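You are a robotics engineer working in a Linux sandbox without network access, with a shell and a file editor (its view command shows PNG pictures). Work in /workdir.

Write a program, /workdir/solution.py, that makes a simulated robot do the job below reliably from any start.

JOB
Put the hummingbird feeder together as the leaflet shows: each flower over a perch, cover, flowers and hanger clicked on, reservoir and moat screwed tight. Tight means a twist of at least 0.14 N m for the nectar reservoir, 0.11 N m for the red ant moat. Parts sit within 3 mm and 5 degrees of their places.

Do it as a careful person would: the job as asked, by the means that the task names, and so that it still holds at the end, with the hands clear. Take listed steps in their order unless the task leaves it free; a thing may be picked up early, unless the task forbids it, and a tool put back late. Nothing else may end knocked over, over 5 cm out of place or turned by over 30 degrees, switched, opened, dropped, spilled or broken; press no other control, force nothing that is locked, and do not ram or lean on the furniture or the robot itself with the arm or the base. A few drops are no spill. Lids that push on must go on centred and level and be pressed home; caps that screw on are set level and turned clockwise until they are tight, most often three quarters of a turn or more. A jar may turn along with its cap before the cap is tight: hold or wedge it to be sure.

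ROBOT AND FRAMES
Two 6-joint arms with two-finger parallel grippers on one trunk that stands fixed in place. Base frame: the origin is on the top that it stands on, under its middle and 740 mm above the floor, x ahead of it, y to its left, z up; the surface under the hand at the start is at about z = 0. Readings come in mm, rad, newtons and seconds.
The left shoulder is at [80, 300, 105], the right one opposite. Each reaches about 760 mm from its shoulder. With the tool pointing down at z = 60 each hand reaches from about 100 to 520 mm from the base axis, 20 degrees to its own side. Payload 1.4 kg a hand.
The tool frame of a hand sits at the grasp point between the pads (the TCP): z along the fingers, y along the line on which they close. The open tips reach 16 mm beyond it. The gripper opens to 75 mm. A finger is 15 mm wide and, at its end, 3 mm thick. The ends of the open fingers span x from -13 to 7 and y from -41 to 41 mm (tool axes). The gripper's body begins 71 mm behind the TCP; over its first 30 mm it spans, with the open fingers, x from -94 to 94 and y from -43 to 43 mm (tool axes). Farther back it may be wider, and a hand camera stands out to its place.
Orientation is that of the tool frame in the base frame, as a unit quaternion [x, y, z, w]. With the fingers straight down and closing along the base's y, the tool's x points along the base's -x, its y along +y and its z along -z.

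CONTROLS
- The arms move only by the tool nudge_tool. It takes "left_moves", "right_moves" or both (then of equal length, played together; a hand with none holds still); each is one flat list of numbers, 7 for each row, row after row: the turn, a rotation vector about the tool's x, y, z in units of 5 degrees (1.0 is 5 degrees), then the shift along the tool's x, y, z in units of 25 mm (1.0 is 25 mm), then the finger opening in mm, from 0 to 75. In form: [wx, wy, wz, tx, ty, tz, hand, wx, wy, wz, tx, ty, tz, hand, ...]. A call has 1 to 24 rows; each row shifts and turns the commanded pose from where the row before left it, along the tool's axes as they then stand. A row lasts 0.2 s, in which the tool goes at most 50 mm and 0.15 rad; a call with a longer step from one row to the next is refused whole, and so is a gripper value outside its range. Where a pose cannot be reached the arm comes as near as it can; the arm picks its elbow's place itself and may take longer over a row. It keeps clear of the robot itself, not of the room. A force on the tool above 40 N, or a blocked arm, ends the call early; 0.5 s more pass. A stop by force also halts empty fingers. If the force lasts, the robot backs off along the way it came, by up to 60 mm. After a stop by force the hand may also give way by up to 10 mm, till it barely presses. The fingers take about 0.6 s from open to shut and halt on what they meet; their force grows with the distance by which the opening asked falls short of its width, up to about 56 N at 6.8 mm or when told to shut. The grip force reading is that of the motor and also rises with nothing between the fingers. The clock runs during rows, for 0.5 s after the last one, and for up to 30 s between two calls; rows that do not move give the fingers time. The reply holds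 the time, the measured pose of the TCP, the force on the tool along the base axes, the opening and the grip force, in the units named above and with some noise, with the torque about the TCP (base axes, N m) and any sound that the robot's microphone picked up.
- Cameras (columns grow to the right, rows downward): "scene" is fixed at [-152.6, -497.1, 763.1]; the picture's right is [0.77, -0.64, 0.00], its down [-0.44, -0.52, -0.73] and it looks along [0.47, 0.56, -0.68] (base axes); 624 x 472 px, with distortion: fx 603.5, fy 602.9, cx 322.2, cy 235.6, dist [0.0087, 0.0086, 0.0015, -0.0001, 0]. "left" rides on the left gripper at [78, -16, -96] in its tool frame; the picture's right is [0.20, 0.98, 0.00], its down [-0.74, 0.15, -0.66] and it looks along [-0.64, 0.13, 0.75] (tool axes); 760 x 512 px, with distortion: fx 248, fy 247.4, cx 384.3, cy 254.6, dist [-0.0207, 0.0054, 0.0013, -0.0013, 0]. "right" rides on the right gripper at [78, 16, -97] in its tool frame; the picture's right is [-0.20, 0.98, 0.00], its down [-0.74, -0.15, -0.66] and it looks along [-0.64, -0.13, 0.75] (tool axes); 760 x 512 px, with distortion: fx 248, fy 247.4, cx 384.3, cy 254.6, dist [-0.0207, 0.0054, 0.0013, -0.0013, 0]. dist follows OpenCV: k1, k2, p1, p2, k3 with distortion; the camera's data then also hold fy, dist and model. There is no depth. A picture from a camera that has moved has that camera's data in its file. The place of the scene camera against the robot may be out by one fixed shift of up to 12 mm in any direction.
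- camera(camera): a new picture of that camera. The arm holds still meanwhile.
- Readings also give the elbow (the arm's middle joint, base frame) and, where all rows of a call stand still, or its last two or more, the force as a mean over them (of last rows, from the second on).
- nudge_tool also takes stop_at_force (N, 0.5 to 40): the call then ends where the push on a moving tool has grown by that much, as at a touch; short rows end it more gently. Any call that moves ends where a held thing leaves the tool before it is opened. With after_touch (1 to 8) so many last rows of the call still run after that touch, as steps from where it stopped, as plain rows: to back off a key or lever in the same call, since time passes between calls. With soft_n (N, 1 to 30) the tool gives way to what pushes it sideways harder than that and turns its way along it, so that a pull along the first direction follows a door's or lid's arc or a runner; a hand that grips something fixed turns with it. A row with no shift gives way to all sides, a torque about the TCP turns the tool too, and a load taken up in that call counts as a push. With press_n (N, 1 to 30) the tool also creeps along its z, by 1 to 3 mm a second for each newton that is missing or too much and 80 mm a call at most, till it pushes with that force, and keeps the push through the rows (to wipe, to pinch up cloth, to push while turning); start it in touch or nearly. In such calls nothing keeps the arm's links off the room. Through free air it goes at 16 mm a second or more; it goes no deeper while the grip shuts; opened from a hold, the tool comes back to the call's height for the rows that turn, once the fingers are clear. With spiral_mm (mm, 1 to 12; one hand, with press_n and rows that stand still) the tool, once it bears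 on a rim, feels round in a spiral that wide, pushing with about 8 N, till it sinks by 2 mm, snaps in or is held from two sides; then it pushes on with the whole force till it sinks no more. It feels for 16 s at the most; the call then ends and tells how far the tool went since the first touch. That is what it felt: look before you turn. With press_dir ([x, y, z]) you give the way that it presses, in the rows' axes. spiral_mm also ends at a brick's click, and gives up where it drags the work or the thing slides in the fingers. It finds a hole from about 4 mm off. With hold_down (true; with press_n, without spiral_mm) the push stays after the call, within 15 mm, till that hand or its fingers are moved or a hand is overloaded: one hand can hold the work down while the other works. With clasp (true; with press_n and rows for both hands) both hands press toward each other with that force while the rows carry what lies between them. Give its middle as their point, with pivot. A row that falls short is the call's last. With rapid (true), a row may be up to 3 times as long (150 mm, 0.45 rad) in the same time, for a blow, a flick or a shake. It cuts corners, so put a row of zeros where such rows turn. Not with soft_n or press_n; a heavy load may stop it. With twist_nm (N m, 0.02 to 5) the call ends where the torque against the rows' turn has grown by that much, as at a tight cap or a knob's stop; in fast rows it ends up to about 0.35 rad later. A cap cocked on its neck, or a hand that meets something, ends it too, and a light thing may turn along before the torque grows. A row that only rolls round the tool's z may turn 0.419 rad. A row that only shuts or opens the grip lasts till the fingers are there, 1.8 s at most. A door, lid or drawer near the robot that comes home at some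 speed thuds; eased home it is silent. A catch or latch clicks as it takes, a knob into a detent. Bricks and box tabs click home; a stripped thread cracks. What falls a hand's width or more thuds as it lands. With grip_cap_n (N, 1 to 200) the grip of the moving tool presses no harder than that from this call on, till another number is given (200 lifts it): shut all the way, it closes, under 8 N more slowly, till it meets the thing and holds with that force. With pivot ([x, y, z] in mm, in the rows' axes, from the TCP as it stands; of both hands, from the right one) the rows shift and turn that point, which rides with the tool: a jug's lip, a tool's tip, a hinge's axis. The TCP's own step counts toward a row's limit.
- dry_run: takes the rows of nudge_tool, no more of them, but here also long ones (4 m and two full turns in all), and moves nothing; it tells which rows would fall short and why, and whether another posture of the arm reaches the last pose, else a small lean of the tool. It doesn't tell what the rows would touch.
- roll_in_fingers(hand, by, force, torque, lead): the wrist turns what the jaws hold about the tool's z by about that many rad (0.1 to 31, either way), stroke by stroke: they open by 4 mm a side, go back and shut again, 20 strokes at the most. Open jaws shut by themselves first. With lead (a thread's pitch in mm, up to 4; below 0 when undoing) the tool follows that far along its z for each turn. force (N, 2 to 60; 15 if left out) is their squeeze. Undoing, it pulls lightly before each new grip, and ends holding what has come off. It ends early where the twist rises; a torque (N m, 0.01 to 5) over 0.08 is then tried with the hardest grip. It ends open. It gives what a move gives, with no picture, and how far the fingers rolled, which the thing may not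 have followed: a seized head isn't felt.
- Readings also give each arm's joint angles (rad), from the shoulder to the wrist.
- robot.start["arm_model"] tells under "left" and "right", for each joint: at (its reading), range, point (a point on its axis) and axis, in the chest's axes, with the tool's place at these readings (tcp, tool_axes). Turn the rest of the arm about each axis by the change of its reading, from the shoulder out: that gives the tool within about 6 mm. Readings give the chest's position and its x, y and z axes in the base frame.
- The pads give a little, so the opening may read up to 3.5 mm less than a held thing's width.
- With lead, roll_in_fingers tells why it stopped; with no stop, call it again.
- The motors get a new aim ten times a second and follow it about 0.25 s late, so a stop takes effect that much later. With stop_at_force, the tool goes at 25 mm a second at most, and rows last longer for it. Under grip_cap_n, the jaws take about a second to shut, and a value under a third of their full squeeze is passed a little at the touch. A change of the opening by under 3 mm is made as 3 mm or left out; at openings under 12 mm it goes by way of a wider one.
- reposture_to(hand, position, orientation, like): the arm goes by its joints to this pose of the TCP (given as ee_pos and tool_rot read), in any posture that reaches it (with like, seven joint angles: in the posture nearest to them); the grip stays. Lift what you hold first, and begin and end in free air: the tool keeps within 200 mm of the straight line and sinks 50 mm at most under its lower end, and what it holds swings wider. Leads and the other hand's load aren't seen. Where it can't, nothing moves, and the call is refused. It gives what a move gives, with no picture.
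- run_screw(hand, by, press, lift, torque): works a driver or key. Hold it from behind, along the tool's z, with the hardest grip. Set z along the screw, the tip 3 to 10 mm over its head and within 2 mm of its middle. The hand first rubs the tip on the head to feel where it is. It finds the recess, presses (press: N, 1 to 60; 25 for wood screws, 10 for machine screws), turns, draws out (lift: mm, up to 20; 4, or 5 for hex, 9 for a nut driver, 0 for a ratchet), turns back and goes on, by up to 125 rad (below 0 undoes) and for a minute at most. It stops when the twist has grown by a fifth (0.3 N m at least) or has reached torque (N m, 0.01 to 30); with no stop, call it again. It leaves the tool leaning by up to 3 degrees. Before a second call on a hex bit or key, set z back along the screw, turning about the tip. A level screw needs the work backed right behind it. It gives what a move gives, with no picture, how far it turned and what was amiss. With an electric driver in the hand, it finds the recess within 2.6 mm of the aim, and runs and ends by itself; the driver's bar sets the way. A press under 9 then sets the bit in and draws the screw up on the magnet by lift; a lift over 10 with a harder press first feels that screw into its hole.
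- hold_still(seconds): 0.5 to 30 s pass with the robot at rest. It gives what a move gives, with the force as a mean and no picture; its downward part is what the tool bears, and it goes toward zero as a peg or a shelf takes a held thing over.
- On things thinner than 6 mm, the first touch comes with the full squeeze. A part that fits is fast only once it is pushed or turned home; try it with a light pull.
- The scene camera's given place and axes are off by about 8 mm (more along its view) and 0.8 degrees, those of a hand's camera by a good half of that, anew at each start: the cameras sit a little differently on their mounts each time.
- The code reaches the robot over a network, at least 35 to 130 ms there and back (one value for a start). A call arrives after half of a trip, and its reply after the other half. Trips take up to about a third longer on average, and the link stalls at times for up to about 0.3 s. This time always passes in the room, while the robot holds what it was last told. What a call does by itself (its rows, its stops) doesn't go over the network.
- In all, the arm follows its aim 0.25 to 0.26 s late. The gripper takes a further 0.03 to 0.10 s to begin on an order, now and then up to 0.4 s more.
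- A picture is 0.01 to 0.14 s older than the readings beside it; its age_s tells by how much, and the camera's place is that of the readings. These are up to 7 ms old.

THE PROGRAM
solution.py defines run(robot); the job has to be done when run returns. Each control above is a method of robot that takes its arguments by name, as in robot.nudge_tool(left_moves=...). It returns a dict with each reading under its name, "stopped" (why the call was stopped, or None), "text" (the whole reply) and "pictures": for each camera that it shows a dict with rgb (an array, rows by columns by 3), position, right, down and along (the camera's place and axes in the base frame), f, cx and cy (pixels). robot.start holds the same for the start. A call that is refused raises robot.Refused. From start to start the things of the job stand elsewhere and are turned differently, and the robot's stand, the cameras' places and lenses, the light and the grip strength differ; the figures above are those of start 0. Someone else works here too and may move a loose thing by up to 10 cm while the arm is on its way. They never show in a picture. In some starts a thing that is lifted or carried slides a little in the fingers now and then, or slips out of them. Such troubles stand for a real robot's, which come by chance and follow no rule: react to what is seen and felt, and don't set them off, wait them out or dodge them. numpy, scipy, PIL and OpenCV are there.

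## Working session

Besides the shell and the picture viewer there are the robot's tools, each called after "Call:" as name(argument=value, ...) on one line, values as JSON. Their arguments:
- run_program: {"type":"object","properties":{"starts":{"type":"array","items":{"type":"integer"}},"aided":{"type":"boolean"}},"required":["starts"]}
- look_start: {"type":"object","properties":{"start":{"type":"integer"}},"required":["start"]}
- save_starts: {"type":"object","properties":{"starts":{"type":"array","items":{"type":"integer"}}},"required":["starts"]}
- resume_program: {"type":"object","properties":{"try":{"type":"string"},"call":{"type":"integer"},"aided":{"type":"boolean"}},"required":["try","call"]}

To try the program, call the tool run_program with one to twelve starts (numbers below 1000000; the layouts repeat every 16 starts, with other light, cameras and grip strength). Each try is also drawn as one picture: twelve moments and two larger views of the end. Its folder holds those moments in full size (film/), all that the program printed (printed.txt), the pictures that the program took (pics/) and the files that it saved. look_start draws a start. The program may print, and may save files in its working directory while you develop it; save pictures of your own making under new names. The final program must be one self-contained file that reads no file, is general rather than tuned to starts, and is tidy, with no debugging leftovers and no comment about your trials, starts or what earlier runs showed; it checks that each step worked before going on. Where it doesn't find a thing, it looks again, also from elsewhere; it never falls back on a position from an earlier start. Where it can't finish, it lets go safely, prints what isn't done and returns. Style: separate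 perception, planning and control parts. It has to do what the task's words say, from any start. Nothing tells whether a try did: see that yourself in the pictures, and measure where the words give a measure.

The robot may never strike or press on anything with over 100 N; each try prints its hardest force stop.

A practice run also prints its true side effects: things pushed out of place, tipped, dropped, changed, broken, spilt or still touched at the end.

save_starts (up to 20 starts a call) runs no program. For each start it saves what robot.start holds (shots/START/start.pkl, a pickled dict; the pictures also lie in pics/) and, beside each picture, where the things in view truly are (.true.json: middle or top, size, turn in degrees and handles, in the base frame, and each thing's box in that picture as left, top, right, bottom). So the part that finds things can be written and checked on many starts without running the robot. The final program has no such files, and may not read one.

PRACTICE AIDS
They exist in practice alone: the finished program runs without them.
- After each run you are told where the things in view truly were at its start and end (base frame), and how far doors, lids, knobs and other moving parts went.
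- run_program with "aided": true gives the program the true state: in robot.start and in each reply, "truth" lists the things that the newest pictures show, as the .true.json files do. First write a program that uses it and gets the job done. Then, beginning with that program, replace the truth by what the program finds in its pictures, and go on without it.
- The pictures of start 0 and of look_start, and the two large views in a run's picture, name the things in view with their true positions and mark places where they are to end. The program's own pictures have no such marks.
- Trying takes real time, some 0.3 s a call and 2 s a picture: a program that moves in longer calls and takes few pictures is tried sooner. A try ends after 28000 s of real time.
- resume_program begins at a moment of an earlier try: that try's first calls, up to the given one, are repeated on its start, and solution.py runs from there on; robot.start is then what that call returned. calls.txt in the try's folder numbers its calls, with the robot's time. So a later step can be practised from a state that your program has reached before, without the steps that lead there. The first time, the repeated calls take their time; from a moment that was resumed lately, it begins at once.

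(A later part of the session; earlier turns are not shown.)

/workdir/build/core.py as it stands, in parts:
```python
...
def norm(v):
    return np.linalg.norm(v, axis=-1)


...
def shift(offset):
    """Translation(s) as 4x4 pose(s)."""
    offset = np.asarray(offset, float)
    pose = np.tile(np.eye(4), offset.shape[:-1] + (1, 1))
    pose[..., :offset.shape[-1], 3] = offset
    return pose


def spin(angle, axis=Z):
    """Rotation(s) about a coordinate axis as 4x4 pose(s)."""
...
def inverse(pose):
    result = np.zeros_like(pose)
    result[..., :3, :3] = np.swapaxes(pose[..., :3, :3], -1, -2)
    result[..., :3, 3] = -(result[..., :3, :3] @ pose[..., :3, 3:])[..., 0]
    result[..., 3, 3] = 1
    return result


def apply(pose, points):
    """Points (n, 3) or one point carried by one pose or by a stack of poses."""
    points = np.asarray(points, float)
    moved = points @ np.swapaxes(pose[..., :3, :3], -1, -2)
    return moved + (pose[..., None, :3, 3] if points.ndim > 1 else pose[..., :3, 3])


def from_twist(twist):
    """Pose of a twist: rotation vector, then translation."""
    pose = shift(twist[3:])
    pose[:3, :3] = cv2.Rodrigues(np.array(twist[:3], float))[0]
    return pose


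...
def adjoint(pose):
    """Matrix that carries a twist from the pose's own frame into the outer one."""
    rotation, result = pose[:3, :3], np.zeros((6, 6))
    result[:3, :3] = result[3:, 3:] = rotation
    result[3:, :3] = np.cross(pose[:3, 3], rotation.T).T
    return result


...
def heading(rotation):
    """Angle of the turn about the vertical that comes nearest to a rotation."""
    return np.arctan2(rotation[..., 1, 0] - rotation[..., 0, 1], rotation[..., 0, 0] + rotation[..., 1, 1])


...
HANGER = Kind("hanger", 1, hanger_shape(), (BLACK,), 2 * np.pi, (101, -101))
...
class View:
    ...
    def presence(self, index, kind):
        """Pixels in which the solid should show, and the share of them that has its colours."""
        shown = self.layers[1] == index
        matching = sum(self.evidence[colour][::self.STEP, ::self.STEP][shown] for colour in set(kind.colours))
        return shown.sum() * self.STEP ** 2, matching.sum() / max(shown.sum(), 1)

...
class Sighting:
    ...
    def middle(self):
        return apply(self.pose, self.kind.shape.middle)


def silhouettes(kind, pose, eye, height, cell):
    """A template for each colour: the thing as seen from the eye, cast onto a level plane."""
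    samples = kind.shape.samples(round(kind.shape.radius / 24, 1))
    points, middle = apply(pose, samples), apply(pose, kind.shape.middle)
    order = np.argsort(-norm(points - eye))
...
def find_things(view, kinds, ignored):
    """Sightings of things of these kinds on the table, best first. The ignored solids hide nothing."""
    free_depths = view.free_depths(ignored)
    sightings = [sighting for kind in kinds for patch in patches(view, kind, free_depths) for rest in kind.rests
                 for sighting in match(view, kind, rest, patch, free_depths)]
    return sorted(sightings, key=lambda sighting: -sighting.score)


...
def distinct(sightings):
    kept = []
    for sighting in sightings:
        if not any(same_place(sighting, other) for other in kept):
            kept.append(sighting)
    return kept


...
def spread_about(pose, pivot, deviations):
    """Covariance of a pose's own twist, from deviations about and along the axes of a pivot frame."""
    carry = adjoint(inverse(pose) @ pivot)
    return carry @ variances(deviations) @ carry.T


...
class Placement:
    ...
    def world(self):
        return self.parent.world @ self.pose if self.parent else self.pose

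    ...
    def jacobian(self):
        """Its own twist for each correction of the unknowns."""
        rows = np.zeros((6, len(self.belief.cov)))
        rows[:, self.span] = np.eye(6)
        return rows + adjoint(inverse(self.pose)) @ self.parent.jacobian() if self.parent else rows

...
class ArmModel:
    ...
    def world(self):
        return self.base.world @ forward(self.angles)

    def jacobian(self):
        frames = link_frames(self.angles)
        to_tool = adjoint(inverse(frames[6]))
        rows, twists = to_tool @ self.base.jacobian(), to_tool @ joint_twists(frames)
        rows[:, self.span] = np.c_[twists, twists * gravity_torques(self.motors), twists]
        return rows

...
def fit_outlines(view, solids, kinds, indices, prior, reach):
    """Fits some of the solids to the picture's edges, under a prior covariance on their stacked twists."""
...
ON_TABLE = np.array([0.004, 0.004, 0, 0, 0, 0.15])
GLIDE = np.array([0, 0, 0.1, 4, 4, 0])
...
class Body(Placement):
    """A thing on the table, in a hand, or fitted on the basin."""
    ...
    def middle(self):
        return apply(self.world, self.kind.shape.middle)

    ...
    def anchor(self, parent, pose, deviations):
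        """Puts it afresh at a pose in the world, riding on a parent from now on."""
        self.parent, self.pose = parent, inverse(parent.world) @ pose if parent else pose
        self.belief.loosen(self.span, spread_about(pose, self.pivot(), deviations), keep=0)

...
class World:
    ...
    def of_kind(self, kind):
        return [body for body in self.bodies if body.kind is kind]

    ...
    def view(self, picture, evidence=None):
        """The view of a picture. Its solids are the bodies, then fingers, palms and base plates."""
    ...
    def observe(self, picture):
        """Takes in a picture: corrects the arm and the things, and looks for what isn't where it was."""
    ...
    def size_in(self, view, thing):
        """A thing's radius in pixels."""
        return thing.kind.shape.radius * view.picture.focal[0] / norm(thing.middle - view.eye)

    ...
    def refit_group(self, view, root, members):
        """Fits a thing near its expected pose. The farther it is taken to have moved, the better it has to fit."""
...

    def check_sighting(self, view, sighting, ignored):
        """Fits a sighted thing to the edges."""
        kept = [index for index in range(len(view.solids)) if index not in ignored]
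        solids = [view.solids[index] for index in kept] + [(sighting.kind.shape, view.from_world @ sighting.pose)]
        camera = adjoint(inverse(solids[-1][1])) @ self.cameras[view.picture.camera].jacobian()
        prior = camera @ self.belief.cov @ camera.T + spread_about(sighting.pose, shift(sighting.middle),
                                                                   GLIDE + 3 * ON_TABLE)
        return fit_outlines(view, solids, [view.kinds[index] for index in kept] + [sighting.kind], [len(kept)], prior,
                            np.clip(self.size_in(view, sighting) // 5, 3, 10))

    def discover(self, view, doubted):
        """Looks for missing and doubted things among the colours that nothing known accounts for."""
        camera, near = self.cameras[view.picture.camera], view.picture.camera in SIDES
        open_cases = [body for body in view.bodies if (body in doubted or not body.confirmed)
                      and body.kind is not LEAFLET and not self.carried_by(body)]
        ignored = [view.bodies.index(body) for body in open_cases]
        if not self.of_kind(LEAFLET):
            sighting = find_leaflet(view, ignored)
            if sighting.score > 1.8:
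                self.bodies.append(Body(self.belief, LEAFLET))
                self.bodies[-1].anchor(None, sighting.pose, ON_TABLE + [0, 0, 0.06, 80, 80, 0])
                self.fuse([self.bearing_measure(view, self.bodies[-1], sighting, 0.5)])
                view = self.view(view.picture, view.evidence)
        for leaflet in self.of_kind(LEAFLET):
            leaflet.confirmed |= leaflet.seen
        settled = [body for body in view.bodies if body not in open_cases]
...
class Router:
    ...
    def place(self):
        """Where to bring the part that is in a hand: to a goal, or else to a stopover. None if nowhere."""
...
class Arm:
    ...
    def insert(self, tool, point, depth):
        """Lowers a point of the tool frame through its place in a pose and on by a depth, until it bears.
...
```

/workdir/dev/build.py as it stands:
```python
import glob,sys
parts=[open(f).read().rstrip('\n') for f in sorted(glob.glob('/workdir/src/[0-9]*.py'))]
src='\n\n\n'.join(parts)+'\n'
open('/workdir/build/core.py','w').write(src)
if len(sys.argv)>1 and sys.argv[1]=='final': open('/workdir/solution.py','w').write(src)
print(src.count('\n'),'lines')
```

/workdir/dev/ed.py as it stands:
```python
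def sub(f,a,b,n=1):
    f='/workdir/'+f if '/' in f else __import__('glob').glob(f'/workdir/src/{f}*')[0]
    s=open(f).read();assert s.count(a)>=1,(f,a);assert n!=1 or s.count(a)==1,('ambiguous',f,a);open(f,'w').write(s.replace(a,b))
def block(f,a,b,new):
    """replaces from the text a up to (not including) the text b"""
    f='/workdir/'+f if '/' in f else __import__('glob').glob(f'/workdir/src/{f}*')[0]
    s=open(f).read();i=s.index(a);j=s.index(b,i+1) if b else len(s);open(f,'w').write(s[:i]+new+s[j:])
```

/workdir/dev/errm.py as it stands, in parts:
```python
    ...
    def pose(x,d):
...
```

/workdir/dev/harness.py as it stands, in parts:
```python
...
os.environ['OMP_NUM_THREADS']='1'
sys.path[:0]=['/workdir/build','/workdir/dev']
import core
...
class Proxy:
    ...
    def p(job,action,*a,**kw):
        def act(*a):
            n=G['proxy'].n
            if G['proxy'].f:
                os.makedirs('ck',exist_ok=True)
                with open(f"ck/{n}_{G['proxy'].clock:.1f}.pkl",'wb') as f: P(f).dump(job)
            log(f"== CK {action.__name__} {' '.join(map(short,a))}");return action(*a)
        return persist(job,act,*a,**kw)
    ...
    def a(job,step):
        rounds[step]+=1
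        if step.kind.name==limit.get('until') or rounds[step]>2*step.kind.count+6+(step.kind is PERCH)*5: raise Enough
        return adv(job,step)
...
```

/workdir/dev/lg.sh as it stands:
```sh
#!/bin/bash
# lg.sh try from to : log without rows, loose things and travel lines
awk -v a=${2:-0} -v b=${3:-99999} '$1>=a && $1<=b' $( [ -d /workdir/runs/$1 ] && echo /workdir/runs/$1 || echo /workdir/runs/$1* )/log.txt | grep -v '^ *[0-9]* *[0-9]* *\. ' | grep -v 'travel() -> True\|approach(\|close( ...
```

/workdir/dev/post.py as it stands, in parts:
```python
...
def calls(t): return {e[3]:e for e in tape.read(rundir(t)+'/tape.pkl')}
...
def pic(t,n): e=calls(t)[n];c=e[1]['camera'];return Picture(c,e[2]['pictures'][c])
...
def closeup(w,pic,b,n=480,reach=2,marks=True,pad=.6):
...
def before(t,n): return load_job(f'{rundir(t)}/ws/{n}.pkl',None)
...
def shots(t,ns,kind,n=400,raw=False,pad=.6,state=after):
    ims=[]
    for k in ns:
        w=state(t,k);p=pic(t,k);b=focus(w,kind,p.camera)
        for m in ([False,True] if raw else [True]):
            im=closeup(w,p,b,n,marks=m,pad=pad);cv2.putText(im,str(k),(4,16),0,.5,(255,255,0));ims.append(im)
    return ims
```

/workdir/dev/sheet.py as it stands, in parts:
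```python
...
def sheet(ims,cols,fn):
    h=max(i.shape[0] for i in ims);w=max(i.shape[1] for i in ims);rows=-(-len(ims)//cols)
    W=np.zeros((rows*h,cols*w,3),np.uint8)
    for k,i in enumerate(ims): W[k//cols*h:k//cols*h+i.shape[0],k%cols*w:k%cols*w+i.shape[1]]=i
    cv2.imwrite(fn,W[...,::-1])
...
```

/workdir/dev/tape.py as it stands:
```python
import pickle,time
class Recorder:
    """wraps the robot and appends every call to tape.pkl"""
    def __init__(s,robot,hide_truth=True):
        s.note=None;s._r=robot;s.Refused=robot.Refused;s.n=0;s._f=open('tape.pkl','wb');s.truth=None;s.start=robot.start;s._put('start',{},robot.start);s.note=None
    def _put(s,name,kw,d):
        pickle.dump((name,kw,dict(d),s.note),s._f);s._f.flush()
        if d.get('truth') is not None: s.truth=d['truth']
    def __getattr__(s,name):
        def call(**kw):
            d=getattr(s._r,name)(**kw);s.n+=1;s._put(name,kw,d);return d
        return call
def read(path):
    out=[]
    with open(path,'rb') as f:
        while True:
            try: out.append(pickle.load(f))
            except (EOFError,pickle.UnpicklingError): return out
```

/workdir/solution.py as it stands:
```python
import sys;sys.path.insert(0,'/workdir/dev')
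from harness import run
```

View /tmp/a.png

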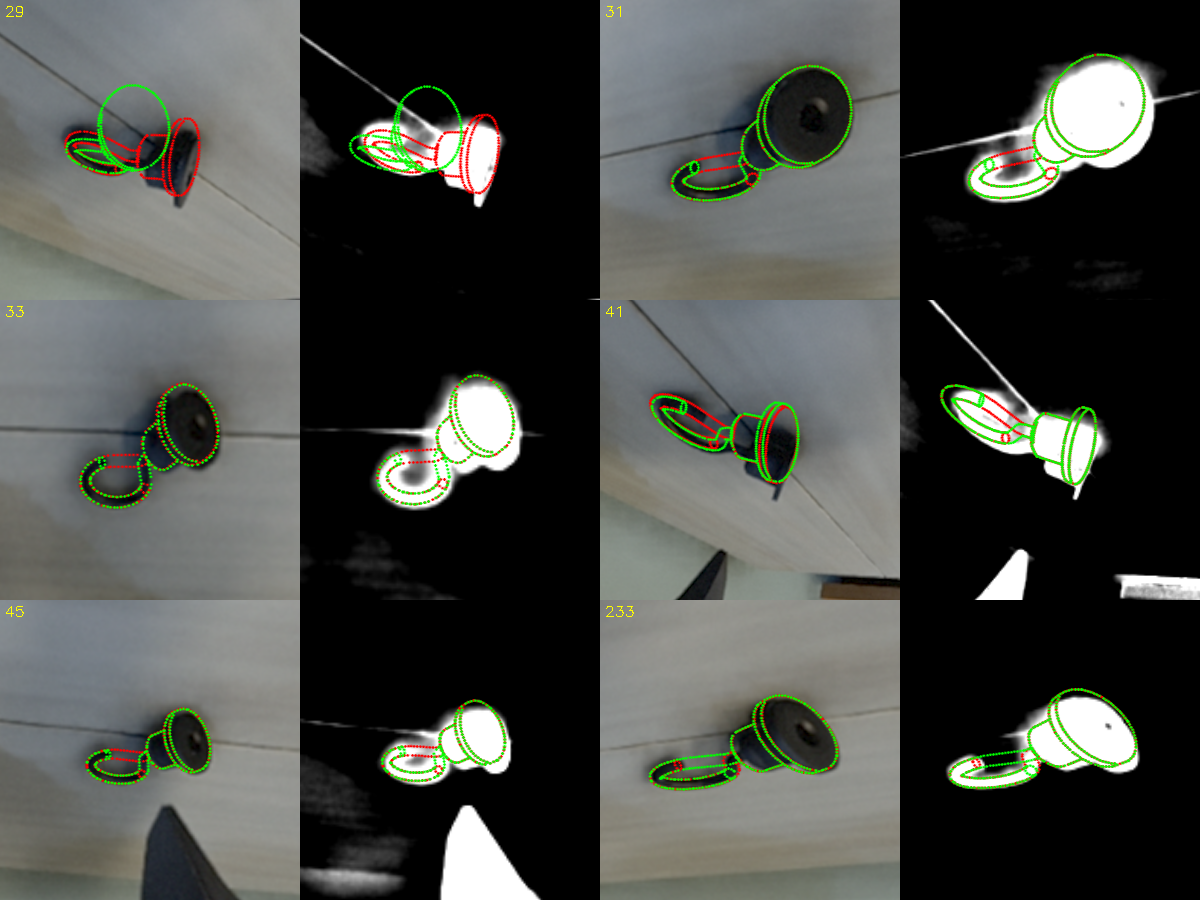

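```bash
cd /workdir; dev/pp <<'E'
t='054_start41';ims=[];place=np.array([632,426,8])
import post
post_u8=u8
def u8(rgb,g=1): return post_u8(rgb*2.2,.7)
for n in (31,33,45,233,29,41):
    w=before(t,n);p=pic(t,n)
    for b in w.of_kind(HANGER): w.bodies.remove(b)
    w.missing=lambda:[];w.observe(p);v=w.view(p)
    S=[s for s in find_things(v,{HANGER},[]) if norm(s.middle[:2]-place[:2])<25 and s.pose[2,1]>0]
    f=max([w.check_sighting(v,s,[]) for s in S],key=lambda f:f.support[0])
    b=Body(w.belief,HANGER);w.bodies.append(b);b.anchor(None,v.camera@f.poses[0],ON_TABLE)
    closeup.__globals__['u8']=u8
    ims.append(closeup(w,p,b,400));print(n,f.support,b.middle,np.median(p.lab[...,0]))
sheet(ims,3,'/tmp/a.png')
E
```

```text
31 [0.6] [636.1 428.9   9. ] 36.76758
33 [0.6] [638.7 428.    8.8] 35.632324
45 [0.8] [638.8 428.    8.7] 40.55481
233 [0.8] [637.2 423.4   8.5] 40.985107
29 [0.6] [645.8 429.2   8.4] 33.984375
41 [0.4] [637.8 416.9   8.9] 34.295654
```

View /tmp/a.png

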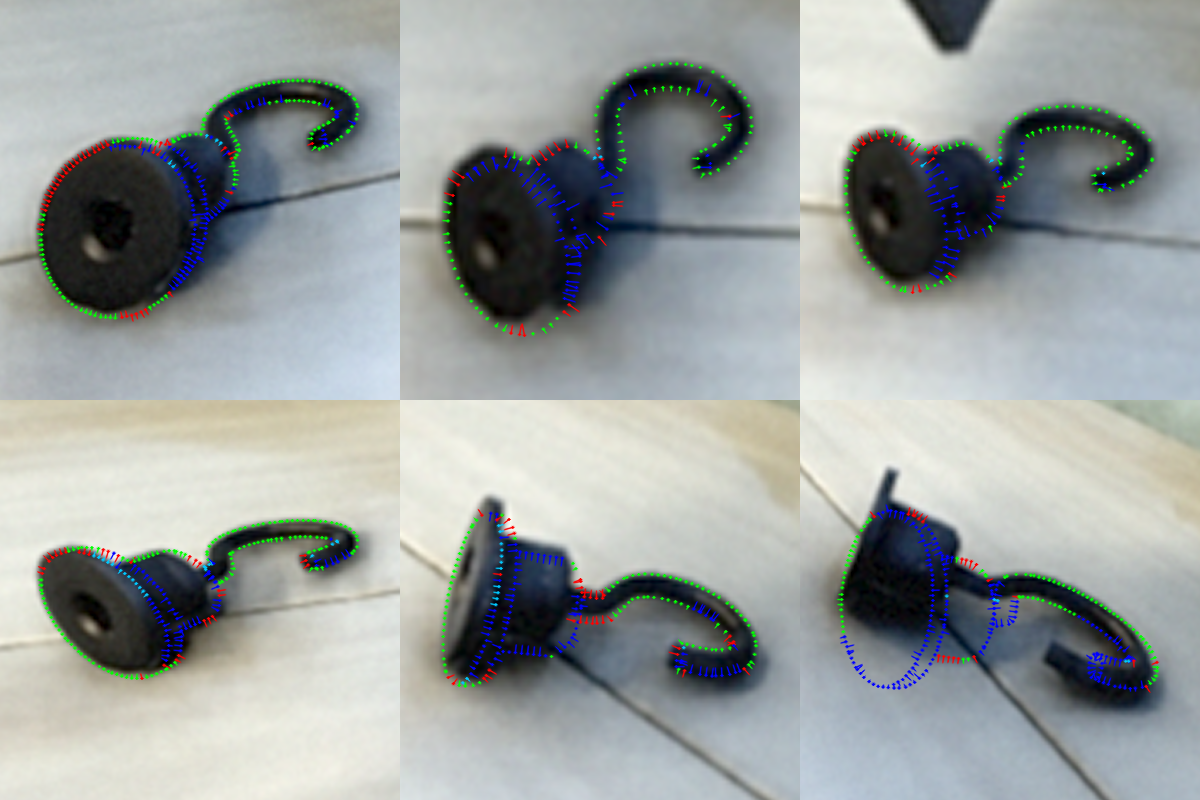

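```bash
cd /workdir; dev/pp <<'E'
for t in ('054_start41','054_start32','054_start33','054_start47'):
    print([x for x in calls(t)[0][2]['truth'] if x['name']=='hanger'])
t='054_start41';ims=[];place=np.array([632,426,8])
post_u8=u8
def u8(rgb,g=1): return post_u8(rgb*2.2,.7)
closeup.__globals__['u8']=u8
for n in (31,33,45,233,29,41):
    w=before(t,n);p=pic(t,n)
    for b in w.of_kind(HANGER): w.bodies.remove(b)
    w.missing=lambda:[];w.observe(p);v=w.view(p)
    S=[s for s in find_things(v,{HANGER},[]) if norm(s.middle[:2]-place[:2])<25 and s.pose[2,1]>0]
    best=None;rng=np.random.default_rng(0)
    for s in S:
      for k in range(8):
        pose=shift(s.middle)@from_twist(rng.normal(size=6)*[.08,.08,.1,3,3,3]*(k>0))@shift(-s.middle)@s.pose
        solids=v.solids+[(HANGER.shape,v.from_world@pose)]
        f=fit_outlines(v,solids,v.kinds+[HANGER],[len(solids)-1],spread_about(pose,shift(s.middle),[.2,.2,.2,8,8,8]),9)
        if best is None or f.support[0]>best.support[0]: best=f
    f=best;b=Body(w.belief,HANGER);w.bodies.append(b);b.anchor(None,v.camera@f.poses[0],ON_TABLE)
    cam=w.cameras[p.camera];J=cam.jacobian();C=J@w.belief.cov@J.T
    ims.append(closeup(w,p,b,400));print(n,f.support[0].round(2),b.middle,(np.arcsin(b.world[2,[0,2]])/DEG),np.sqrt(np.diag(C))/([DEG]*3+[1]*3))
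sheet(ims,3,'/tmp/a.png')
E
```

```text
[{'name': 'hanger', 'centre': [620.0, 431.0, 8.0], 'size': [34.0, 28.0, 63.0], 'yaw': 54.0, 'tilt': 101, 'foot_top_z': [-12.0, 28.0]}]
[{'name': 'hanger', 'centre': [447.0, -42.0, 8.0], 'size': [34.0, 28.0, 63.0], 'yaw': 2.0, 'tilt': 101, 'foot_top_z': [-12.0, 28.0]}]
[{'name': 'hanger', 'centre': [483.0, 250.0, 8.0], 'size': [34.0, 28.0, 63.0], 'yaw': -97.0, 'tilt': 101, 'foot_top_z': [-12.0, 28.0]}]
[{'name': 'hanger', 'centre': [238.0, 256.0, 8.0], 'size': [34.0, 28.0, 63.0], 'yaw': -84.0, 'tilt': 101, 'foot_top_z': [-12.0, 28.0]}]
31 0.79 [641.  429.6   5.4] [ -2. -12.] [0.1 0.3 0.1 1.3 0.8 1.9]
33 0.78 [642.1 428.7   5.6] [ -2.5 -12.9] [0.1 0.4 0.2 1.6 0.8 1.6]
45 0.85 [638.4 428.2   9.2] [  0.3 -13.3] [0.1 0.3 0.2 1.7 0.8 1.3]
233 0.83 [642.7 426.2   5.5] [ -0.1 -11.7] [0.1 0.2 0.2 1.  0.8 1.1]
29 0.75 [643.8 429.    9.9] [ -0.4 -10.3] [0.3 0.4 0.2 2.1 1.2 1.8]
41 0.53 [654.9 463.8 -11.7] [-13.1 -23.9] [0.2 0.4 0.3 1.7 1.  2. ]
```

View /tmp/a.png

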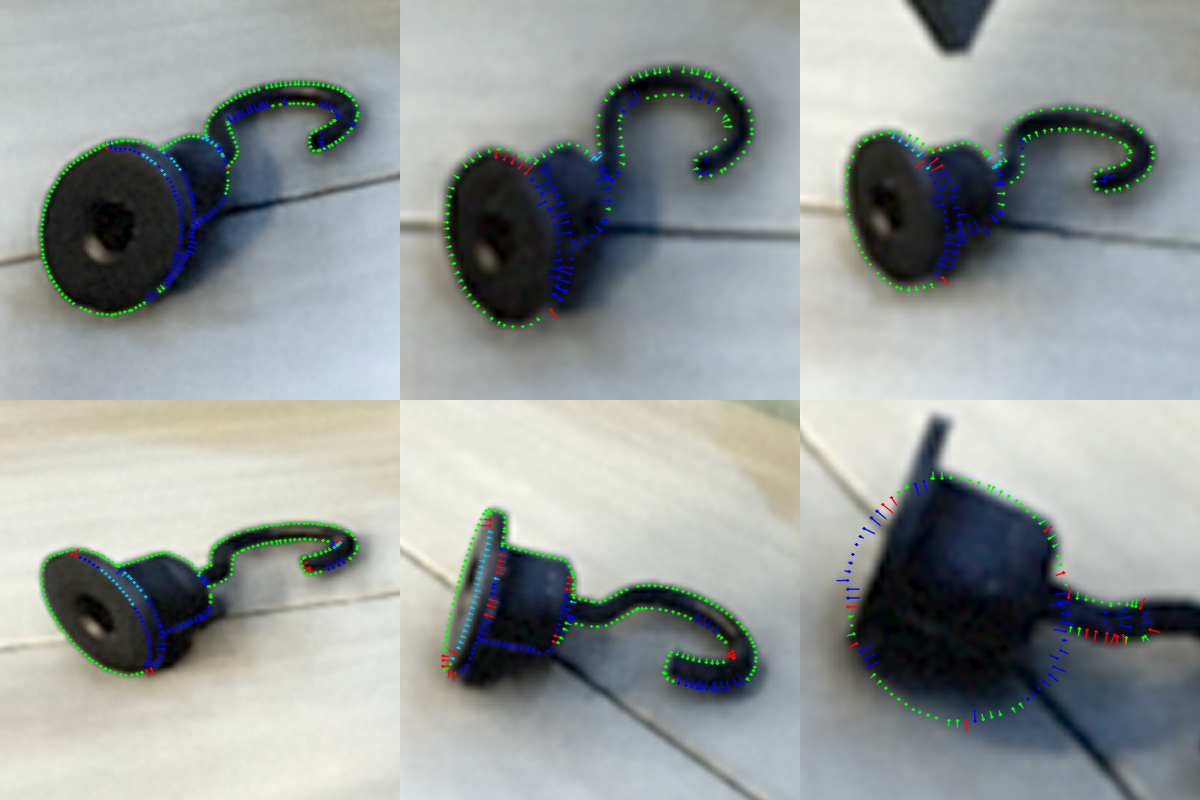

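```bash
cd /workdir; python3 - <<'E'
import sys;sys.path.insert(0,'/workdir/dev')
from ed import *
block('55','    def check_sighting(self','    def discover(self','''    def check_sighting(self, view, sighting, ignored):
        """Fits a sighted thing to the edges."""
        kept = [index for index in range(len(view.solids)) if index not in ignored]
        solids = [view.solids[index] for index in kept] + [(sighting.kind.shape, view.from_world @ sighting.pose)]
        camera = adjoint(inverse(solids[-1][1])) @ self.cameras[view.picture.camera].jacobian()
        prior = camera @ self.belief.cov @ camera.T + spread_about(sighting.pose, shift(sighting.middle),
                                                                   GLIDE + 3 * ON_TABLE)
        return fit_outlines(view, solids, [view.kinds[index] for index in kept] + [sighting.kind], [len(kept)], prior,
                            np.clip(self.size_in(view, sighting) // 5, 3, 10))

    def nudge_sighting(self, view, sighting, ignored):
        """Shadows bias a sighting, so poses round it may fit the edges better."""
        for spread in np.tile([0.2, 1, 1], 4):
            if not 0.25 < sighting.fit.support[0] < 0.8:
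                break
            fitted = view.camera @ sighting.fit.poses[0]
            turn, x, y = self.random.normal(size=3) * spread * [0.15, 4, 4]
            middle = apply(fitted, sighting.kind.shape.middle)[:2] + [x, y]
            pose = (shift(middle) @ spin(turn + heading(fitted @ inverse(sighting.pose))) @ shift(-sighting.middle[:2])
                    @ sighting.pose)
            fit = self.check_sighting(view, replace(sighting, pose=pose), ignored)
            if fit.support[0] > sighting.fit.support[0]:
                sighting.pose, sighting.fit = pose, fit

''')
sub('55','''        for sighting in sightings:
            if self.size_in(view, sighting) > (9 if near else 16):
                sighting.fit = self.check_sighting(view, sighting, ignored)
                sighting.score = (sighting.score + sighting.fit.support[0] + sighting.fit.detail[0]) / 3
''','''        large = [sighting for sighting in sightings if self.size_in(view, sighting) > (9 if near else 16)]
        for sighting in large:
            sighting.fit = self.check_sighting(view, sighting, ignored)
        for sighting in sorted(large, key=lambda sighting: -sighting.rating)[:3 * near]:
            self.nudge_sighting(view, sighting, ignored)
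        for sighting in large:
            sighting.score = sighting.rating
''')
sub('45','''        return apply(self.pose, self.kind.shape.middle)
''','''        return apply(self.pose, self.kind.shape.middle)

    @property
    def rating(self):
        """Its score by colour and the fit of its edges, taken together."""
        return (self.score + self.fit.support[0] + self.fit.detail[0]) / 3
''')
E
python3 dev/build.py; dev/pp <<'E'
t='054_start41'
for n in (4,29,31,33,35,39,41,43,45,233,240,348):
    w=before(t,n);p=pic(t,n);w.decoys=[]
    for b in w.of_kind(HANGER): w.bodies.remove(b)
    t0=time.time();w.observe(p)
    print(n,[(b.middle.round(),b.confirmed,round(b.world[2,1])) for b in w.of_kind(HANGER)],round(time.time()-t0,1))
E
```

```text
3052 lines
4 [(array([633., 428.,   9.]), False, 1)] 1.6
29 [(array([645., 430.,   9.]), True, 1)] 2.3
31 [(array([637., 430.,   9.]), True, 1)] 1.5
33 [(array([640., 429.,   9.]), True, 1)] 1.8
35 [(array([638., 431.,   9.]), False, 1)] 1.3
39 [(array([639., 429.,   9.]), True, 1)] 1.5
41 [] 2.3
43 [(array([637., 429.,   9.]), True, 1)] 1.6
45 [(array([639., 428.,   9.]), True, 1)] 1.5
233 [(array([638., 424.,   9.]), True, 1)] 1.5
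240 [(array([639., 425.,   9.]), True, 1)] 1.4
348 [(array([637., 421.,   9.]), True, 1)] 1.7
```

```bash
cd /workdir; awk '$1>=80 && $1<=88' runs/054_start33/log.txt | cut -c1-130; echo; bash dev/lg.sh 054_start38 392 412; echo;  awk '$1>=30 && $1<=42 || $1>=385 && $1<=400' runs/054_start40/log.txt | cut -c1-150; echo; bash dev/lg.sh 054_start43 27 42;  bash dev/lg.sh 054_start43 680 695; echo; bash dev/lg.sh 054_start45 410 425
```

```text
  80    192     . l 3r F[ 4.  -0.8  5.4] Tz-0.05 w37.0 z28.0
  80    192  close() ->  0.0s
  81    194    . l 6r F[-0.2 -0.9 -1.9] Tz-0.01 w37.0 z59.7
  82    194  LOOK left 0.4s lea flo8 han10 covH[-2.9 0.3 -0.3] per9
  82    194 place() -> [left tilt0 at[284.  28.  52.] c0.0 b[] g0] 0.0s
  82    194 put_on(cover cover@[354. 281.  46.] [left tilt0 at[284.  28.  52.] c0.0 b[] g0])
  83    198     . l 13r F[ 0.4  0.3 -0.4] Tz-0.02 w37.0 z73.4
  83    198  travel() -> True 0.1s
  84    198  LOOK left 0.4s lea flo6 flo8 per7 per7 covH[ 0.3 -0.1 -0.9] per9 dry9
  84    198  look_at_part(cover@[283.  31.  56.])
  85    204      . r 17r F[ 0.9 -1.7 -3.4] Tz0.02 w75.0 z344.1
  86    206      . r 17r F[-0.9 -0.1  1.1] Tz0.08 w75.0 z290.1
  86    206    SETBACK the right arm fell short
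  86    206 PRINT Trying again: the right arm fell short.
  86    206 == CK a cover
  86    206 place() -> [left tilt0 at[284.  28.  52.] c0.0 b[] g0] 0.0s
  86    206 put_on(cover cover@[283.  32.  55.] [left tilt0 at[284.  28.  52.] c0.0 b[] g0])
  87    213     . r 23r F[1.2 0.9 1.2] Tz0.01 w75.0 z177.7
  87    213  travel() -> True 1.7s
  88    215     . l 4r F[-2.   2.5 -0.9] Tz0.00 w37.0 z74.5
  88    215  travel() -> True 0.1s

396 LOOK right 
396 pick() -> [left tilt40 at[199 176 30] c1.1 b[] gNone] 
400 LOOK left 
400 make_out(reservoir@[190 160 29])
403 LOOK left 
403 SETBACK the reservoir didn't show plainly
403 PRINT Trying again: the reservoir didn't show plainly.
403 == CK a reservoir
403 pick() -> [left tilt22 at[199 179 30] c1.8 b[] gNone] 
406 LOOK left 
410 LOOK left resH[2.7 1 0.7]
410 put_on(reservoir reservoir@[191 162 91] [left tilt74 at[295 -29 130] c1.0 b[] g0])

  30     88      . l 3r F[-0.8 -0.4  0.6] Tz0.02 w31.8 z54.0
  31     90      . l 6r F[-0.1  0.2  1.2] Tz0.00 w31.8 z20.3
  32     91      . l 3r F[-0.9  1.8  0. ] Tz0.00 w31.8 z21.6
  33     92      . l 3r F[ 1.1 -3.2  0.1] Tz0.00 w31.8 z20.4
  34     94      . l 3r F[ 0.2 -0.1 -0.3] Tz0.00 w15.0 z21.1
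  34     94   close() ->  0.0s
  35     96     . l 6r F[ 1.1 -0.3 -2. ] Tz0.01 w15.0 z53.6
  36     96   LOOK left 0.4s lea flo2 flo1 flo3 perH[-1.3 2.2 -0.9] res3 han6 per4 dry4
  36     96  place() -> [left tilt0 at[136.  80.  20.] c0.0 b[] g0] 0.0s
  36     96  set_down(perch@[272.   0.  41.] [left tilt0 at[136.  80.  20.] c0.0 b[] g0])
  37     99      . l 11r F[ 2.1 -1.7 -0.3] Tz-0.03 w0.0 z56.0 STOP stopped in row 11 (left hand): the held thing left the tool; the commanded pose is 
  37     99    SETBACK the perch slipped out of the fingers
  37     99 PRINT Trying again: the perch slipped out of the fingers.
  37     99 == CK place_basin 
  37     99 let_go(20.00)
  38    100    . l 3r F[-1.   0.5 -1.2] Tz0.02 w19.9 z55.9
  39    103    . l 8r F[ 0.2 -2.  -1.3] Tz-0.04 w19.9 z102.1
  40    103  LOOK left 0.5s moa5 flo2 flo2 flo3 baf5 bas4 res3 per6 per3
  40    103 pick() -> [left tilt0 at[258. 263.  23.] c7.0 b['reservoir'] gNone] 0.1s
  40    103 stow(reservoir@[387.  72.  29.])
  40    103  pick() -> [left tilt15 at[383.  55.  30.] c0.1 b[] gNone] 0.6s
  40    103  take(reservoir@[387.  72.  29.] [left tilt15 at[383.  55.  30.] c0.1 b[] gNone])
  40    103   approach(reservoir@[387.  72.  29.] [left tilt15 at[383.  55.  30.] c0.1 b[] gNone])
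  41    108       . l 16r F[-2.1  2.9 -0.9] Tz0.01 w74.5 z108.7
  42    112       . l 15r F[-2.6  1.  -0.2] Tz0.02 w74.5 z91.4
  42    112    travel() -> True 0.0s
 385    740     . l 8r F[ 0.2 -0.6 -0.4] Tz0.04 w42.3 z99.7
 386    740   LOOK left 0.7s floF floF floF~[-0.1 -0.1 0.2] perF covF perF
 386    740 == CK a flower
 386    740 examine(flower flower@[263. -44.  41.]) -> True 0.0s
 386    740 == CK a flower
 386    740 == CK a reservoir
 386    740 pick() -> [left tilt33 at[285. 530.  30.] c0.9 b[] gNone] 0.1s
 386    740 take(reservoir@[269. 539.  29.] [left tilt33 at[285. 530.  30.] c0.9 b[] gNone])
 386    740  approach(reservoir@[269. 539.  29.] [left tilt33 at[285. 530.  30.] c0.9 b[] gNone])
 387    745      . l 15r F[-2.3 -0.2 -0.2] Tz-0.01 w74.9 z68.4
 388    748      . l 14r F[1.3 0.1 1.3] Tz-0.03 w74.9 z93.5
 388    748   travel() -> True 0.0s
 389    748   LOOK left 0.1s res4
 390    751     . l 10r F[0.1 0.2 0.8] Tz0.03 w74.9 z35.5
 391    752     . l 3r F[-0.6  0.6  0.3] Tz0.01 w74.9 z33.0
 392    755     . l 3r F[-1.5  1.1  1. ] Tz0.02 w57.0 z32.8
 392    755  close() ->  0.0s
 393    757    . l 10r F[ 0.  -0.5  1. ] Tz0.04 w42.3 z80.0 STOP stopped in row 8 (left hand): the held thing left the tool; the commanded pose is now
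 393    757  SETBACK the reservoir slipped out of the fingers
 393    757 PRINT Trying again: the reservoir slipped out of the fingers.
 393    757 == CK a reservoir
 393    757 let_go(62.30)
 394    758    . l 3r F[-0.8 -0.6 -0.3] Tz0.01 w62.3 z78.0
 395    760    . l 8r F[ 0.5  0.2 -0.9] Tz-0.03 w62.3 z120.3
 396    760  LOOK left 1.2s res5
 396    760 pick() -> [left tilt35 at[297. 524.  30.] c1.0 b[] gNone] 0.1s
 396    760 take(reservoir@[281. 535.  29.] [left tilt35 at[297. 524.  30.] c1.0 b[] gNone])
 396    760  approach(reservoir@[281. 535.  29.] [left tilt35 at[297. 524.  30.] c1.0 b[] gNone])
 397    764      . l 6r F[ 1.7 -0.3 -0.2] Tz-0.02 w74.9 z93.1
 397    764   travel() -> True 0.0s
 398    764   LOOK left 0.1s res4
 399    765     . l 4r F[ 0.5  0.6 -1.4] Tz0.04 w74.9 z94.0
 400    768     . l 10r F[-0.6 -0.9  0.3] Tz0.03 w74.9 z35.2

27 LOOK scene flo-?14 flo-? flo-?
27 search()
27 make_out(flower@[754 -215 11])
29 LOOK right 
29 == CK place_basin 
29 pick() -> [left tilt0 at[366 3 23] c0.0 b[] gNone] 
32 LOOK left 
32 make_out(basin@[366 3 13])
34 LOOK left cov6 
36 LOOK left 
36 SETBACK the basin didn't show plainly
36 PRINT Trying again: the basin didn't show plainly.
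36 == CK place_basin 
36 pick() -> [right tilt0 at[297 -21 23] c0.0 b[] gNone] 
39 LOOK right cov6 
683 insert(10.00) -> 0.98 
687 LOOK right hanF~[1.4 0.7 1.5] 
687 == CK a hanger
687 examine(hanger hanger@[322 30 231]) -> True 
687 press_again(hanger hanger@[322 30 231])
688 travel() -> False 
688 SETBACK the right arm has no clear path
688 PRINT Trying again: the right arm has no clear path.
688 == CK a hanger
688 press_again(hanger hanger@[322 30 231])
692 LOOK right perF 

415 insert(10.20) -> 0.04 
419 LOOK left resF~[-0.3 -0.3 0.9] 
419 == CK a reservoir
419 examine(reservoir reservoir@[284 30 114]) -> True 
419 screw(reservoir reservoir@[284 30 114])
419 stow(hanger@[277 182 8])
419 pick() -> [left tilt15 at[294 161 24] c3.3 b[] gNone] 
420 travel() -> False 
420 SETBACK the left arm has no clear path
420 PRINT Trying again: the left arm has no clear path.
420 == CK a reservoir
420 screw(reservoir reservoir@[284 30 114])
420 stow(hanger@[277 182 8])
420 pick() -> [left tilt15 at[294 161 24] c3.3 b[] gNone] 
425 LOOK left floF
```

```bash
cd /workdir; cat src/60_room.py
```

```text
# ======================================================================================
# Planning: clearance, paths and viewpoints
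# ======================================================================================

ROOMY = 40.0  # a gap this wide is as good as any
JOINT_REACH = np.array([400, 400, 330, 240, 190, 100])  # how far the hand moves for a radian of each joint
PARKED = backward(shift([205, 0, 185]) @ tool_down(0, 15 * DEG))


def other_side(side):
    return "right" if side == "left" else "left"


class Cluster:
    """Spheres that stand still, as an obstacle."""

    def __init__(self, spheres):
        self.centres, self.radii = spheres[:, :3], spheres[:, 3]
        self.low, self.high = (self.centres - spheres[:, 3:]).min(0), (self.centres + spheres[:, 3:]).max(0)

    def gaps(self, points, radii, limit):
        radii = np.broadcast_to(radii, points.shape[:-1])
        result = np.full(radii.shape, float(limit))
        near = norm(points - np.clip(points, self.low, self.high)) < radii + limit
        result[near] = (cdist(points[near], self.centres) - self.radii).min(1) - radii[near]
        return result


@dataclass
class Clearance:
    """Gaps between an arm and its surroundings, one row for each posture."""
    things: np.ndarray
    robot: np.ndarray
    table: np.ndarray
    overhang: np.ndarray  # how far the arm stands out of the space that is known to have no walls

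    @property
    def least(self):
        return np.c_[self.things, self.robot, self.table].min(1)


class Room:
    """What one arm can reach and what it has to keep clear of."""
    ROBOT_MARGIN, JOINT_MARGIN = 12, 1.5 * DEG

    def __init__(self, world, side, without=(), other_parked=False):
        self.side, self.arm, self.floor = side, world.arms[side], world.floor
        self.base, carried = self.arm.base.world, world.carried_by(self.arm)
        self.things = [body for body in world.bodies if body not in carried and body not in without]
        self.load = np.zeros((0, 4))
        for body in carried:
            if body not in without:
                points = body.kind.shape.samples(max(4, body.kind.shape.radius // 7))
                self.load = np.r_[self.load, np.c_[apply(inverse(self.arm.world) @ body.world, points),
                                                   np.ones(len(points))]]
        other = world.arms[other_side(side)]
        self.clusters = [Cluster(POLE_SPHERES), Cluster(other.spheres(PARKED if other_parked else None, fingers=True))]
        errors = self.arm.errors(self.arm.angles)
        self.low, self.high = JOINT_LOW + errors.clip(min=0), JOINT_HIGH + errors.clip(max=0)
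        self.low[ELBOW] = STRAIGHTEST + errors[ELBOW]

    def reach(self, tools):
        """Joint angles for tool poses, and by how much they stay within their ranges (below 0: not at all)."""
        q = backward(inverse(self.base) @ tools)
        return q, np.nan_to_num(np.minimum(q - self.low, self.high - q).min(-1) - self.JOINT_MARGIN, nan=-1)

    def clearance(self, q, opening):
        frames = self.base @ link_frames(q)
        links, link_radii = link_spheres(frames)
        hand = np.r_[hand_spheres(self.side, round(opening)), self.load]
        centres = np.concatenate([links[:, BASE_SPHERES:], apply(frames[:, 6], hand[:, :3])], 1)
        radii = np.r_[link_radii[BASE_SPHERES:], hand[:, 3]]
        bottoms = centres[..., Z] - radii
        things = np.full((len(q), len(self.things)), ROOMY)
        for column, body in enumerate(self.things):
            shape, middle = body.kind.shape, body.middle
            rows, spheres = np.nonzero(abs(centres[..., X] - middle[X]) < radii + shape.radius + ROOMY)
            near = norm(centres[rows, spheres] - middle) < radii[spheres] + shape.radius + ROOMY
            rows, spheres = rows[near], spheres[near]
            gaps = shape.gaps(apply(inverse(body.world), centres[rows, spheres]), radii[spheres], ROOMY)
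            np.minimum.at(things[:, column], rows, gaps)
        robot = [cluster.gaps(centres, radii, ROOMY + self.ROBOT_MARGIN).min(1) for cluster in self.clusters]
        outer = np.unique(np.r_[np.arange(0, len(hand), 7), np.flatnonzero(hand[:, 3] > 8)]) - len(hand)
        robot.append((norm(centres[:, outer, None] - links[:, None, :UPPER_SPHERES]) - radii[outer, None]
                      - link_radii[:UPPER_SPHERES]).min((1, 2)))
        robot = (np.min(robot, 0) - self.ROBOT_MARGIN).clip(max=ROOMY)
        bulky = radii > 8
        overhang = (self.floor.beyond(centres[:, bulky]) + radii[bulky]).max(1).clip(0)
        return Clearance(things, robot, bottoms.min(1), overhang)


def densified(start, end, step):
    return np.linspace(start, end, int(norm((end - start) * JOINT_REACH) / step) + 2)


def waypoints(room, start, goal, random):
    """Postures that a path may pass: above and behind both ends, and at random between them."""
    ends = room.base @ forward(np.array([start, goal]))
    escapes = [shift(distance * direction / norm(direction)) @ tool for tool in ends for distance in (30, 65, 110)
               for direction in (UP, 0.2 * UP - tool[:3, Z], 1.2 * UP - tool[:3, Z])]
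    count = 70
    blends = start + random.uniform(-0.1, 1.1, (count, 1)) * (goal - start)
    lifted = shift(random.normal(0, 35, (count, 3)) + random.uniform(30, 170, (count, 1)) * UP) @ forward(blends)
    drawn_in = (spin(blends[:, 0]) @ shift(random.uniform([160, 0, 110], [360, 0, 320], (count, 3)))
                @ tool_down(0, random.uniform(0, 1, count)))
    q = backward(np.concatenate([inverse(room.base) @ escapes, lifted, drawn_in]))
    q[-count:, 4:] = blends[:, 4:] * random.uniform(0, 1, (count, 2))
    return np.clip(q[np.isfinite(q).all(1)], room.low + room.JOINT_MARGIN, room.high - room.JOINT_MARGIN)


def find_path(room, goal, opening, random):
    """A path of joint angles to the goal and the gap all along it, or None. Loads are carried low."""
    def judge(q):
        clearance = room.clearance(q, opening)
        crowding = 0.5 * (ROOMY / clearance.least.clip(1, ROOMY) - 1) ** 2
        height = ramp(clearance.table, 55, 250) * (len(room.load) > 0)
        return clearance.least, 1 + crowding + (clearance.overhang / 15) ** 2 + 2 * height
    nodes = np.r_[[room.arm.angles, goal], waypoints(room, room.arm.angles, goal, random)]
    gaps, rates = judge(nodes)
    if gaps[1] < -1:
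        return None
    narrowest = min(5, gaps[:2].min() - 2)
    usable = (gaps > max(narrowest, 5)) | (np.arange(len(nodes)) < 2)
    nodes, rates = nodes[usable], np.r_[1, 1, rates[usable][2:]]
    costs = 25 + cdist(nodes * JOINT_REACH, nodes * JOINT_REACH) * np.minimum(rates, rates[:, None])
    checked, best, least = {}, None, np.inf
    for _ in range(120):
        totals, previous = dijkstra(costs, indices=0, return_predecessors=True)
        if totals[1] >= 0.85 * least:
            break
        legs, node = [], 1
        while node:
            legs.insert(0, (previous[node], node))
            node = previous[node]
        for a, b in legs:
            if (a, b) not in checked:
                q = densified(nodes[a], nodes[b], 7)
                gaps, rates = judge(q)
                checked[a, b], checked[b, a] = (q, gaps), (q[::-1], gaps[::-1])
                length = norm((nodes[b] - nodes[a]) * JOINT_REACH)
                costs[a, b] = costs[b, a] = 25 + length * rates.mean() if gaps.min() >= narrowest else np.inf
        total = sum(costs[leg] for leg in legs)
        if total < least:
            best, least = legs, total
    if best is None:
        return None
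    return tuple(np.concatenate([checked[leg][part][k > 0:] for k, leg in enumerate(best)]) for part in (0, 1))


def way_out(room, tool, opening, distance):
    """The pose to which the open hand best draws back from a tool pose in a straight line."""
    shares, options = np.linspace(0, 1, 9), []
    for up, back, flat in ((1, 0, 0), (1, 0.6, 0), (0.5, 1, 0), (0, 1, 0), (-0.25, 1, 0), (0, 1, 1)):
        direction = up * UP - back * tool[:3, Z] * [1, 1, 1 - flat] + 1e-6
        tools = shift(np.outer(shares, distance * direction / norm(direction))) @ tool
        q, spare = room.reach(tools)
        count = max(1, int(np.cumprod(spare > -room.JOINT_MARGIN / 2).sum()))
        clearance = room.clearance(np.nan_to_num(q[:count]), opening)
        gaps = clearance.least
        options.append((3 * min(gaps.min() - gaps[0], 0) + min(gaps[-1], 20) + count + 2 * up
                        - clearance.overhang[-1] / 4, tools[count - 1]))
    return max(options, key=lambda option: option[0])[1]


def viewpoints(world, side, points, weights, distances, subjects=(), shunned=()):
    """Postures from which the hand's camera sees the weighted points well, best first.

    The subjects are the things that the points belong to; shunned are camera places that didn't help.
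    """
    room, mount, random, count = Room(world, side), world.cameras[side].pose, world.random, 2500
    weights = weights / weights.sum()
    aims = points[random.choice(len(points), count, p=weights)]
    outward = np.arctan2(*(aims - room.base[:3, 3])[:, 1::-1].T)
    turns = tool_down(outward + random.uniform(-1.8, 1.8, count), random.uniform(-0.5, 1.4, count))
    rays = random.uniform([-0.7, -0.75, 1], [0.7, -0.3, 1], (count, 3))
    offsets = rays / norm(rays)[:, None] * random.uniform(*distances, (count, 1))
    tools = shift(aims - (turns @ mount @ shift(offsets))[:, :3, 3]) @ turns
    q, spare = room.reach(tools)
    usable = np.flatnonzero((spare > 0.05) & (tools[:, Z, 3] > 70))[:600]
    q, cameras = q[usable], tools[usable] @ mount
    clearance, local = room.clearance(q, room.arm.width), apply(inverse(cameras), points)
    slopes = local[..., :2] / local[..., 2:].clip(1)
    framed = (abs(slopes[..., X]) < 1.25) & (abs(slopes[..., Y] + 0.52) < 0.4)
    steep = ramp((cameras[:, None, Z, 3] - points[:, Z] / 2) / norm(local), 0, 0.5)
    worth = weights * framed * steep * (distances[0] / norm(local)).clip(max=1) ** 0.7
    costs = (clearance.overhang / 60 + 0.02 * norm(q - room.arm.angles) + 1 - ramp(clearance.least, 20, ROOMY)
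             + sum(0.4 * ramp(-norm(cameras[:, :3, 3] - eye), -110, 0) for eye in shunned))
    values = np.where(clearance.least > 20, worth.sum(1) - costs, -np.inf)
    best = [index for index in np.argsort(-values)[:24] if np.isfinite(values[index])]
    other = world.arms[other_side(side)]
    spheres = np.r_[POLE_SPHERES, other.spheres()]
    solids = [(body.kind.shape, body.world) for body in world.bodies if body not in subjects]
    solids.append((hand_shapes(other.side, round(max(other.width, 1), 1))[0], other.world))
    for index in best:
        to_camera = inverse(cameras[index])
        depths = np.minimum(first_hits(slopes[index], [(shape, to_camera @ pose) for shape, pose in solids])[0],
                            sphere_depths(slopes[index], apply(to_camera, spheres[:, :3]), spheres[:, 3]))
        values[index] = worth[index] @ (depths > local[index, :, Z] - 3) - costs[index]
    return [(values[index], q[index]) for index in sorted(best, key=lambda index: -values[index])[:3]]
```

```bash
cd /workdir; dev/pp <<'E'
ims=shots('054_start43',[32,34,36],BASIN,400)+shots('054_start38',[400,403,406],RESERVOIR,400)
sheet(ims,3,'/tmp/a.png')
for t,ns,k in(('054_start43',[32,34,36],BASIN),('054_start38',[400,403,406],RESERVOIR)):
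  for n in ns:
    w=before(t,n);p=pic(t,n);v=w.view(p);b=w.of_kind(k)[0];f=w.refit_group(v,b,[b]);print(n,f.support.round(2)*100,f.detail*100,v.presence(v.bodies.index(b),k),b.middle)
e=calls('054_start33')[86];print(e[2]['text'][:900])
E
```

```text
32 [4.] [7.] (np.int64(36765), np.float64(0.4649156175891218)) [365.7   3.   12.7]
34 [2.] [5.1] (np.int64(27540), np.float64(0.4920364679074755)) [365.6   3.1  12.7]
36 [6.] [8.2] (np.int64(24831), np.float64(0.6167049705226079)) [365.5   3.5  12.7]
400 [69.] [67.1] (np.int64(13554), np.float64(0.8439752545806358)) [190.  160.   28.9]
403 [78.] [75.9] (np.int64(15498), np.float64(0.7699885528954341)) [190.  160.   28.9]
406 [73.] [73.9] (np.int64(18315), np.float64(0.8783653615440725)) [189.9 162.7  28.9]
clock: 206.1
left_ee_pos: [284.1, 20.1, 72.9]
left_tool_rot: [-0.377, 0.926, 0.002, 0.019]
left_wrist_force: [0.0, -0.5, -0.6]
left_wrist_torque: [0.01, -0.04, 0.01]
left_grip_width: 37.0
left_grasp_force: 40.8
left_joint angles: [0.789, 0.33, 0.0, 1.641, 1.161, 1.607, 1.564]
left_elbow: [133.9, 225.1, 354.9]
right_ee_pos: [126.2, 72.2, 290.1]
right_tool_rot: [-0.104, 0.919, 0.166, 0.343]
right_wrist_force: [-0.9, -0.1, 1.1]
right_wrist_torque: [0.02, -0.04, 0.08]
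right_grip_width: 75.0
right_grasp_force: 0.0
right_joint angles: [1.571, 0.18, 0.0, 1.052, 1.422, 2.21, 1.182]
right_elbow: [60.0, -233.1, 364.9]
right hand out of reach, approached as far as the arm can: row 6 (row 6: the arm would meet the other arm; short by 6.0 mm and 0.017 rad)
right joints allow a turn about the tool's z of: [0.698, 0.0]
chest position: [-0.0, -0.0, 104.9]
chest axes: [[1.0, 0.0, 0.0], [0.0, 1.0, 0.0], [
```

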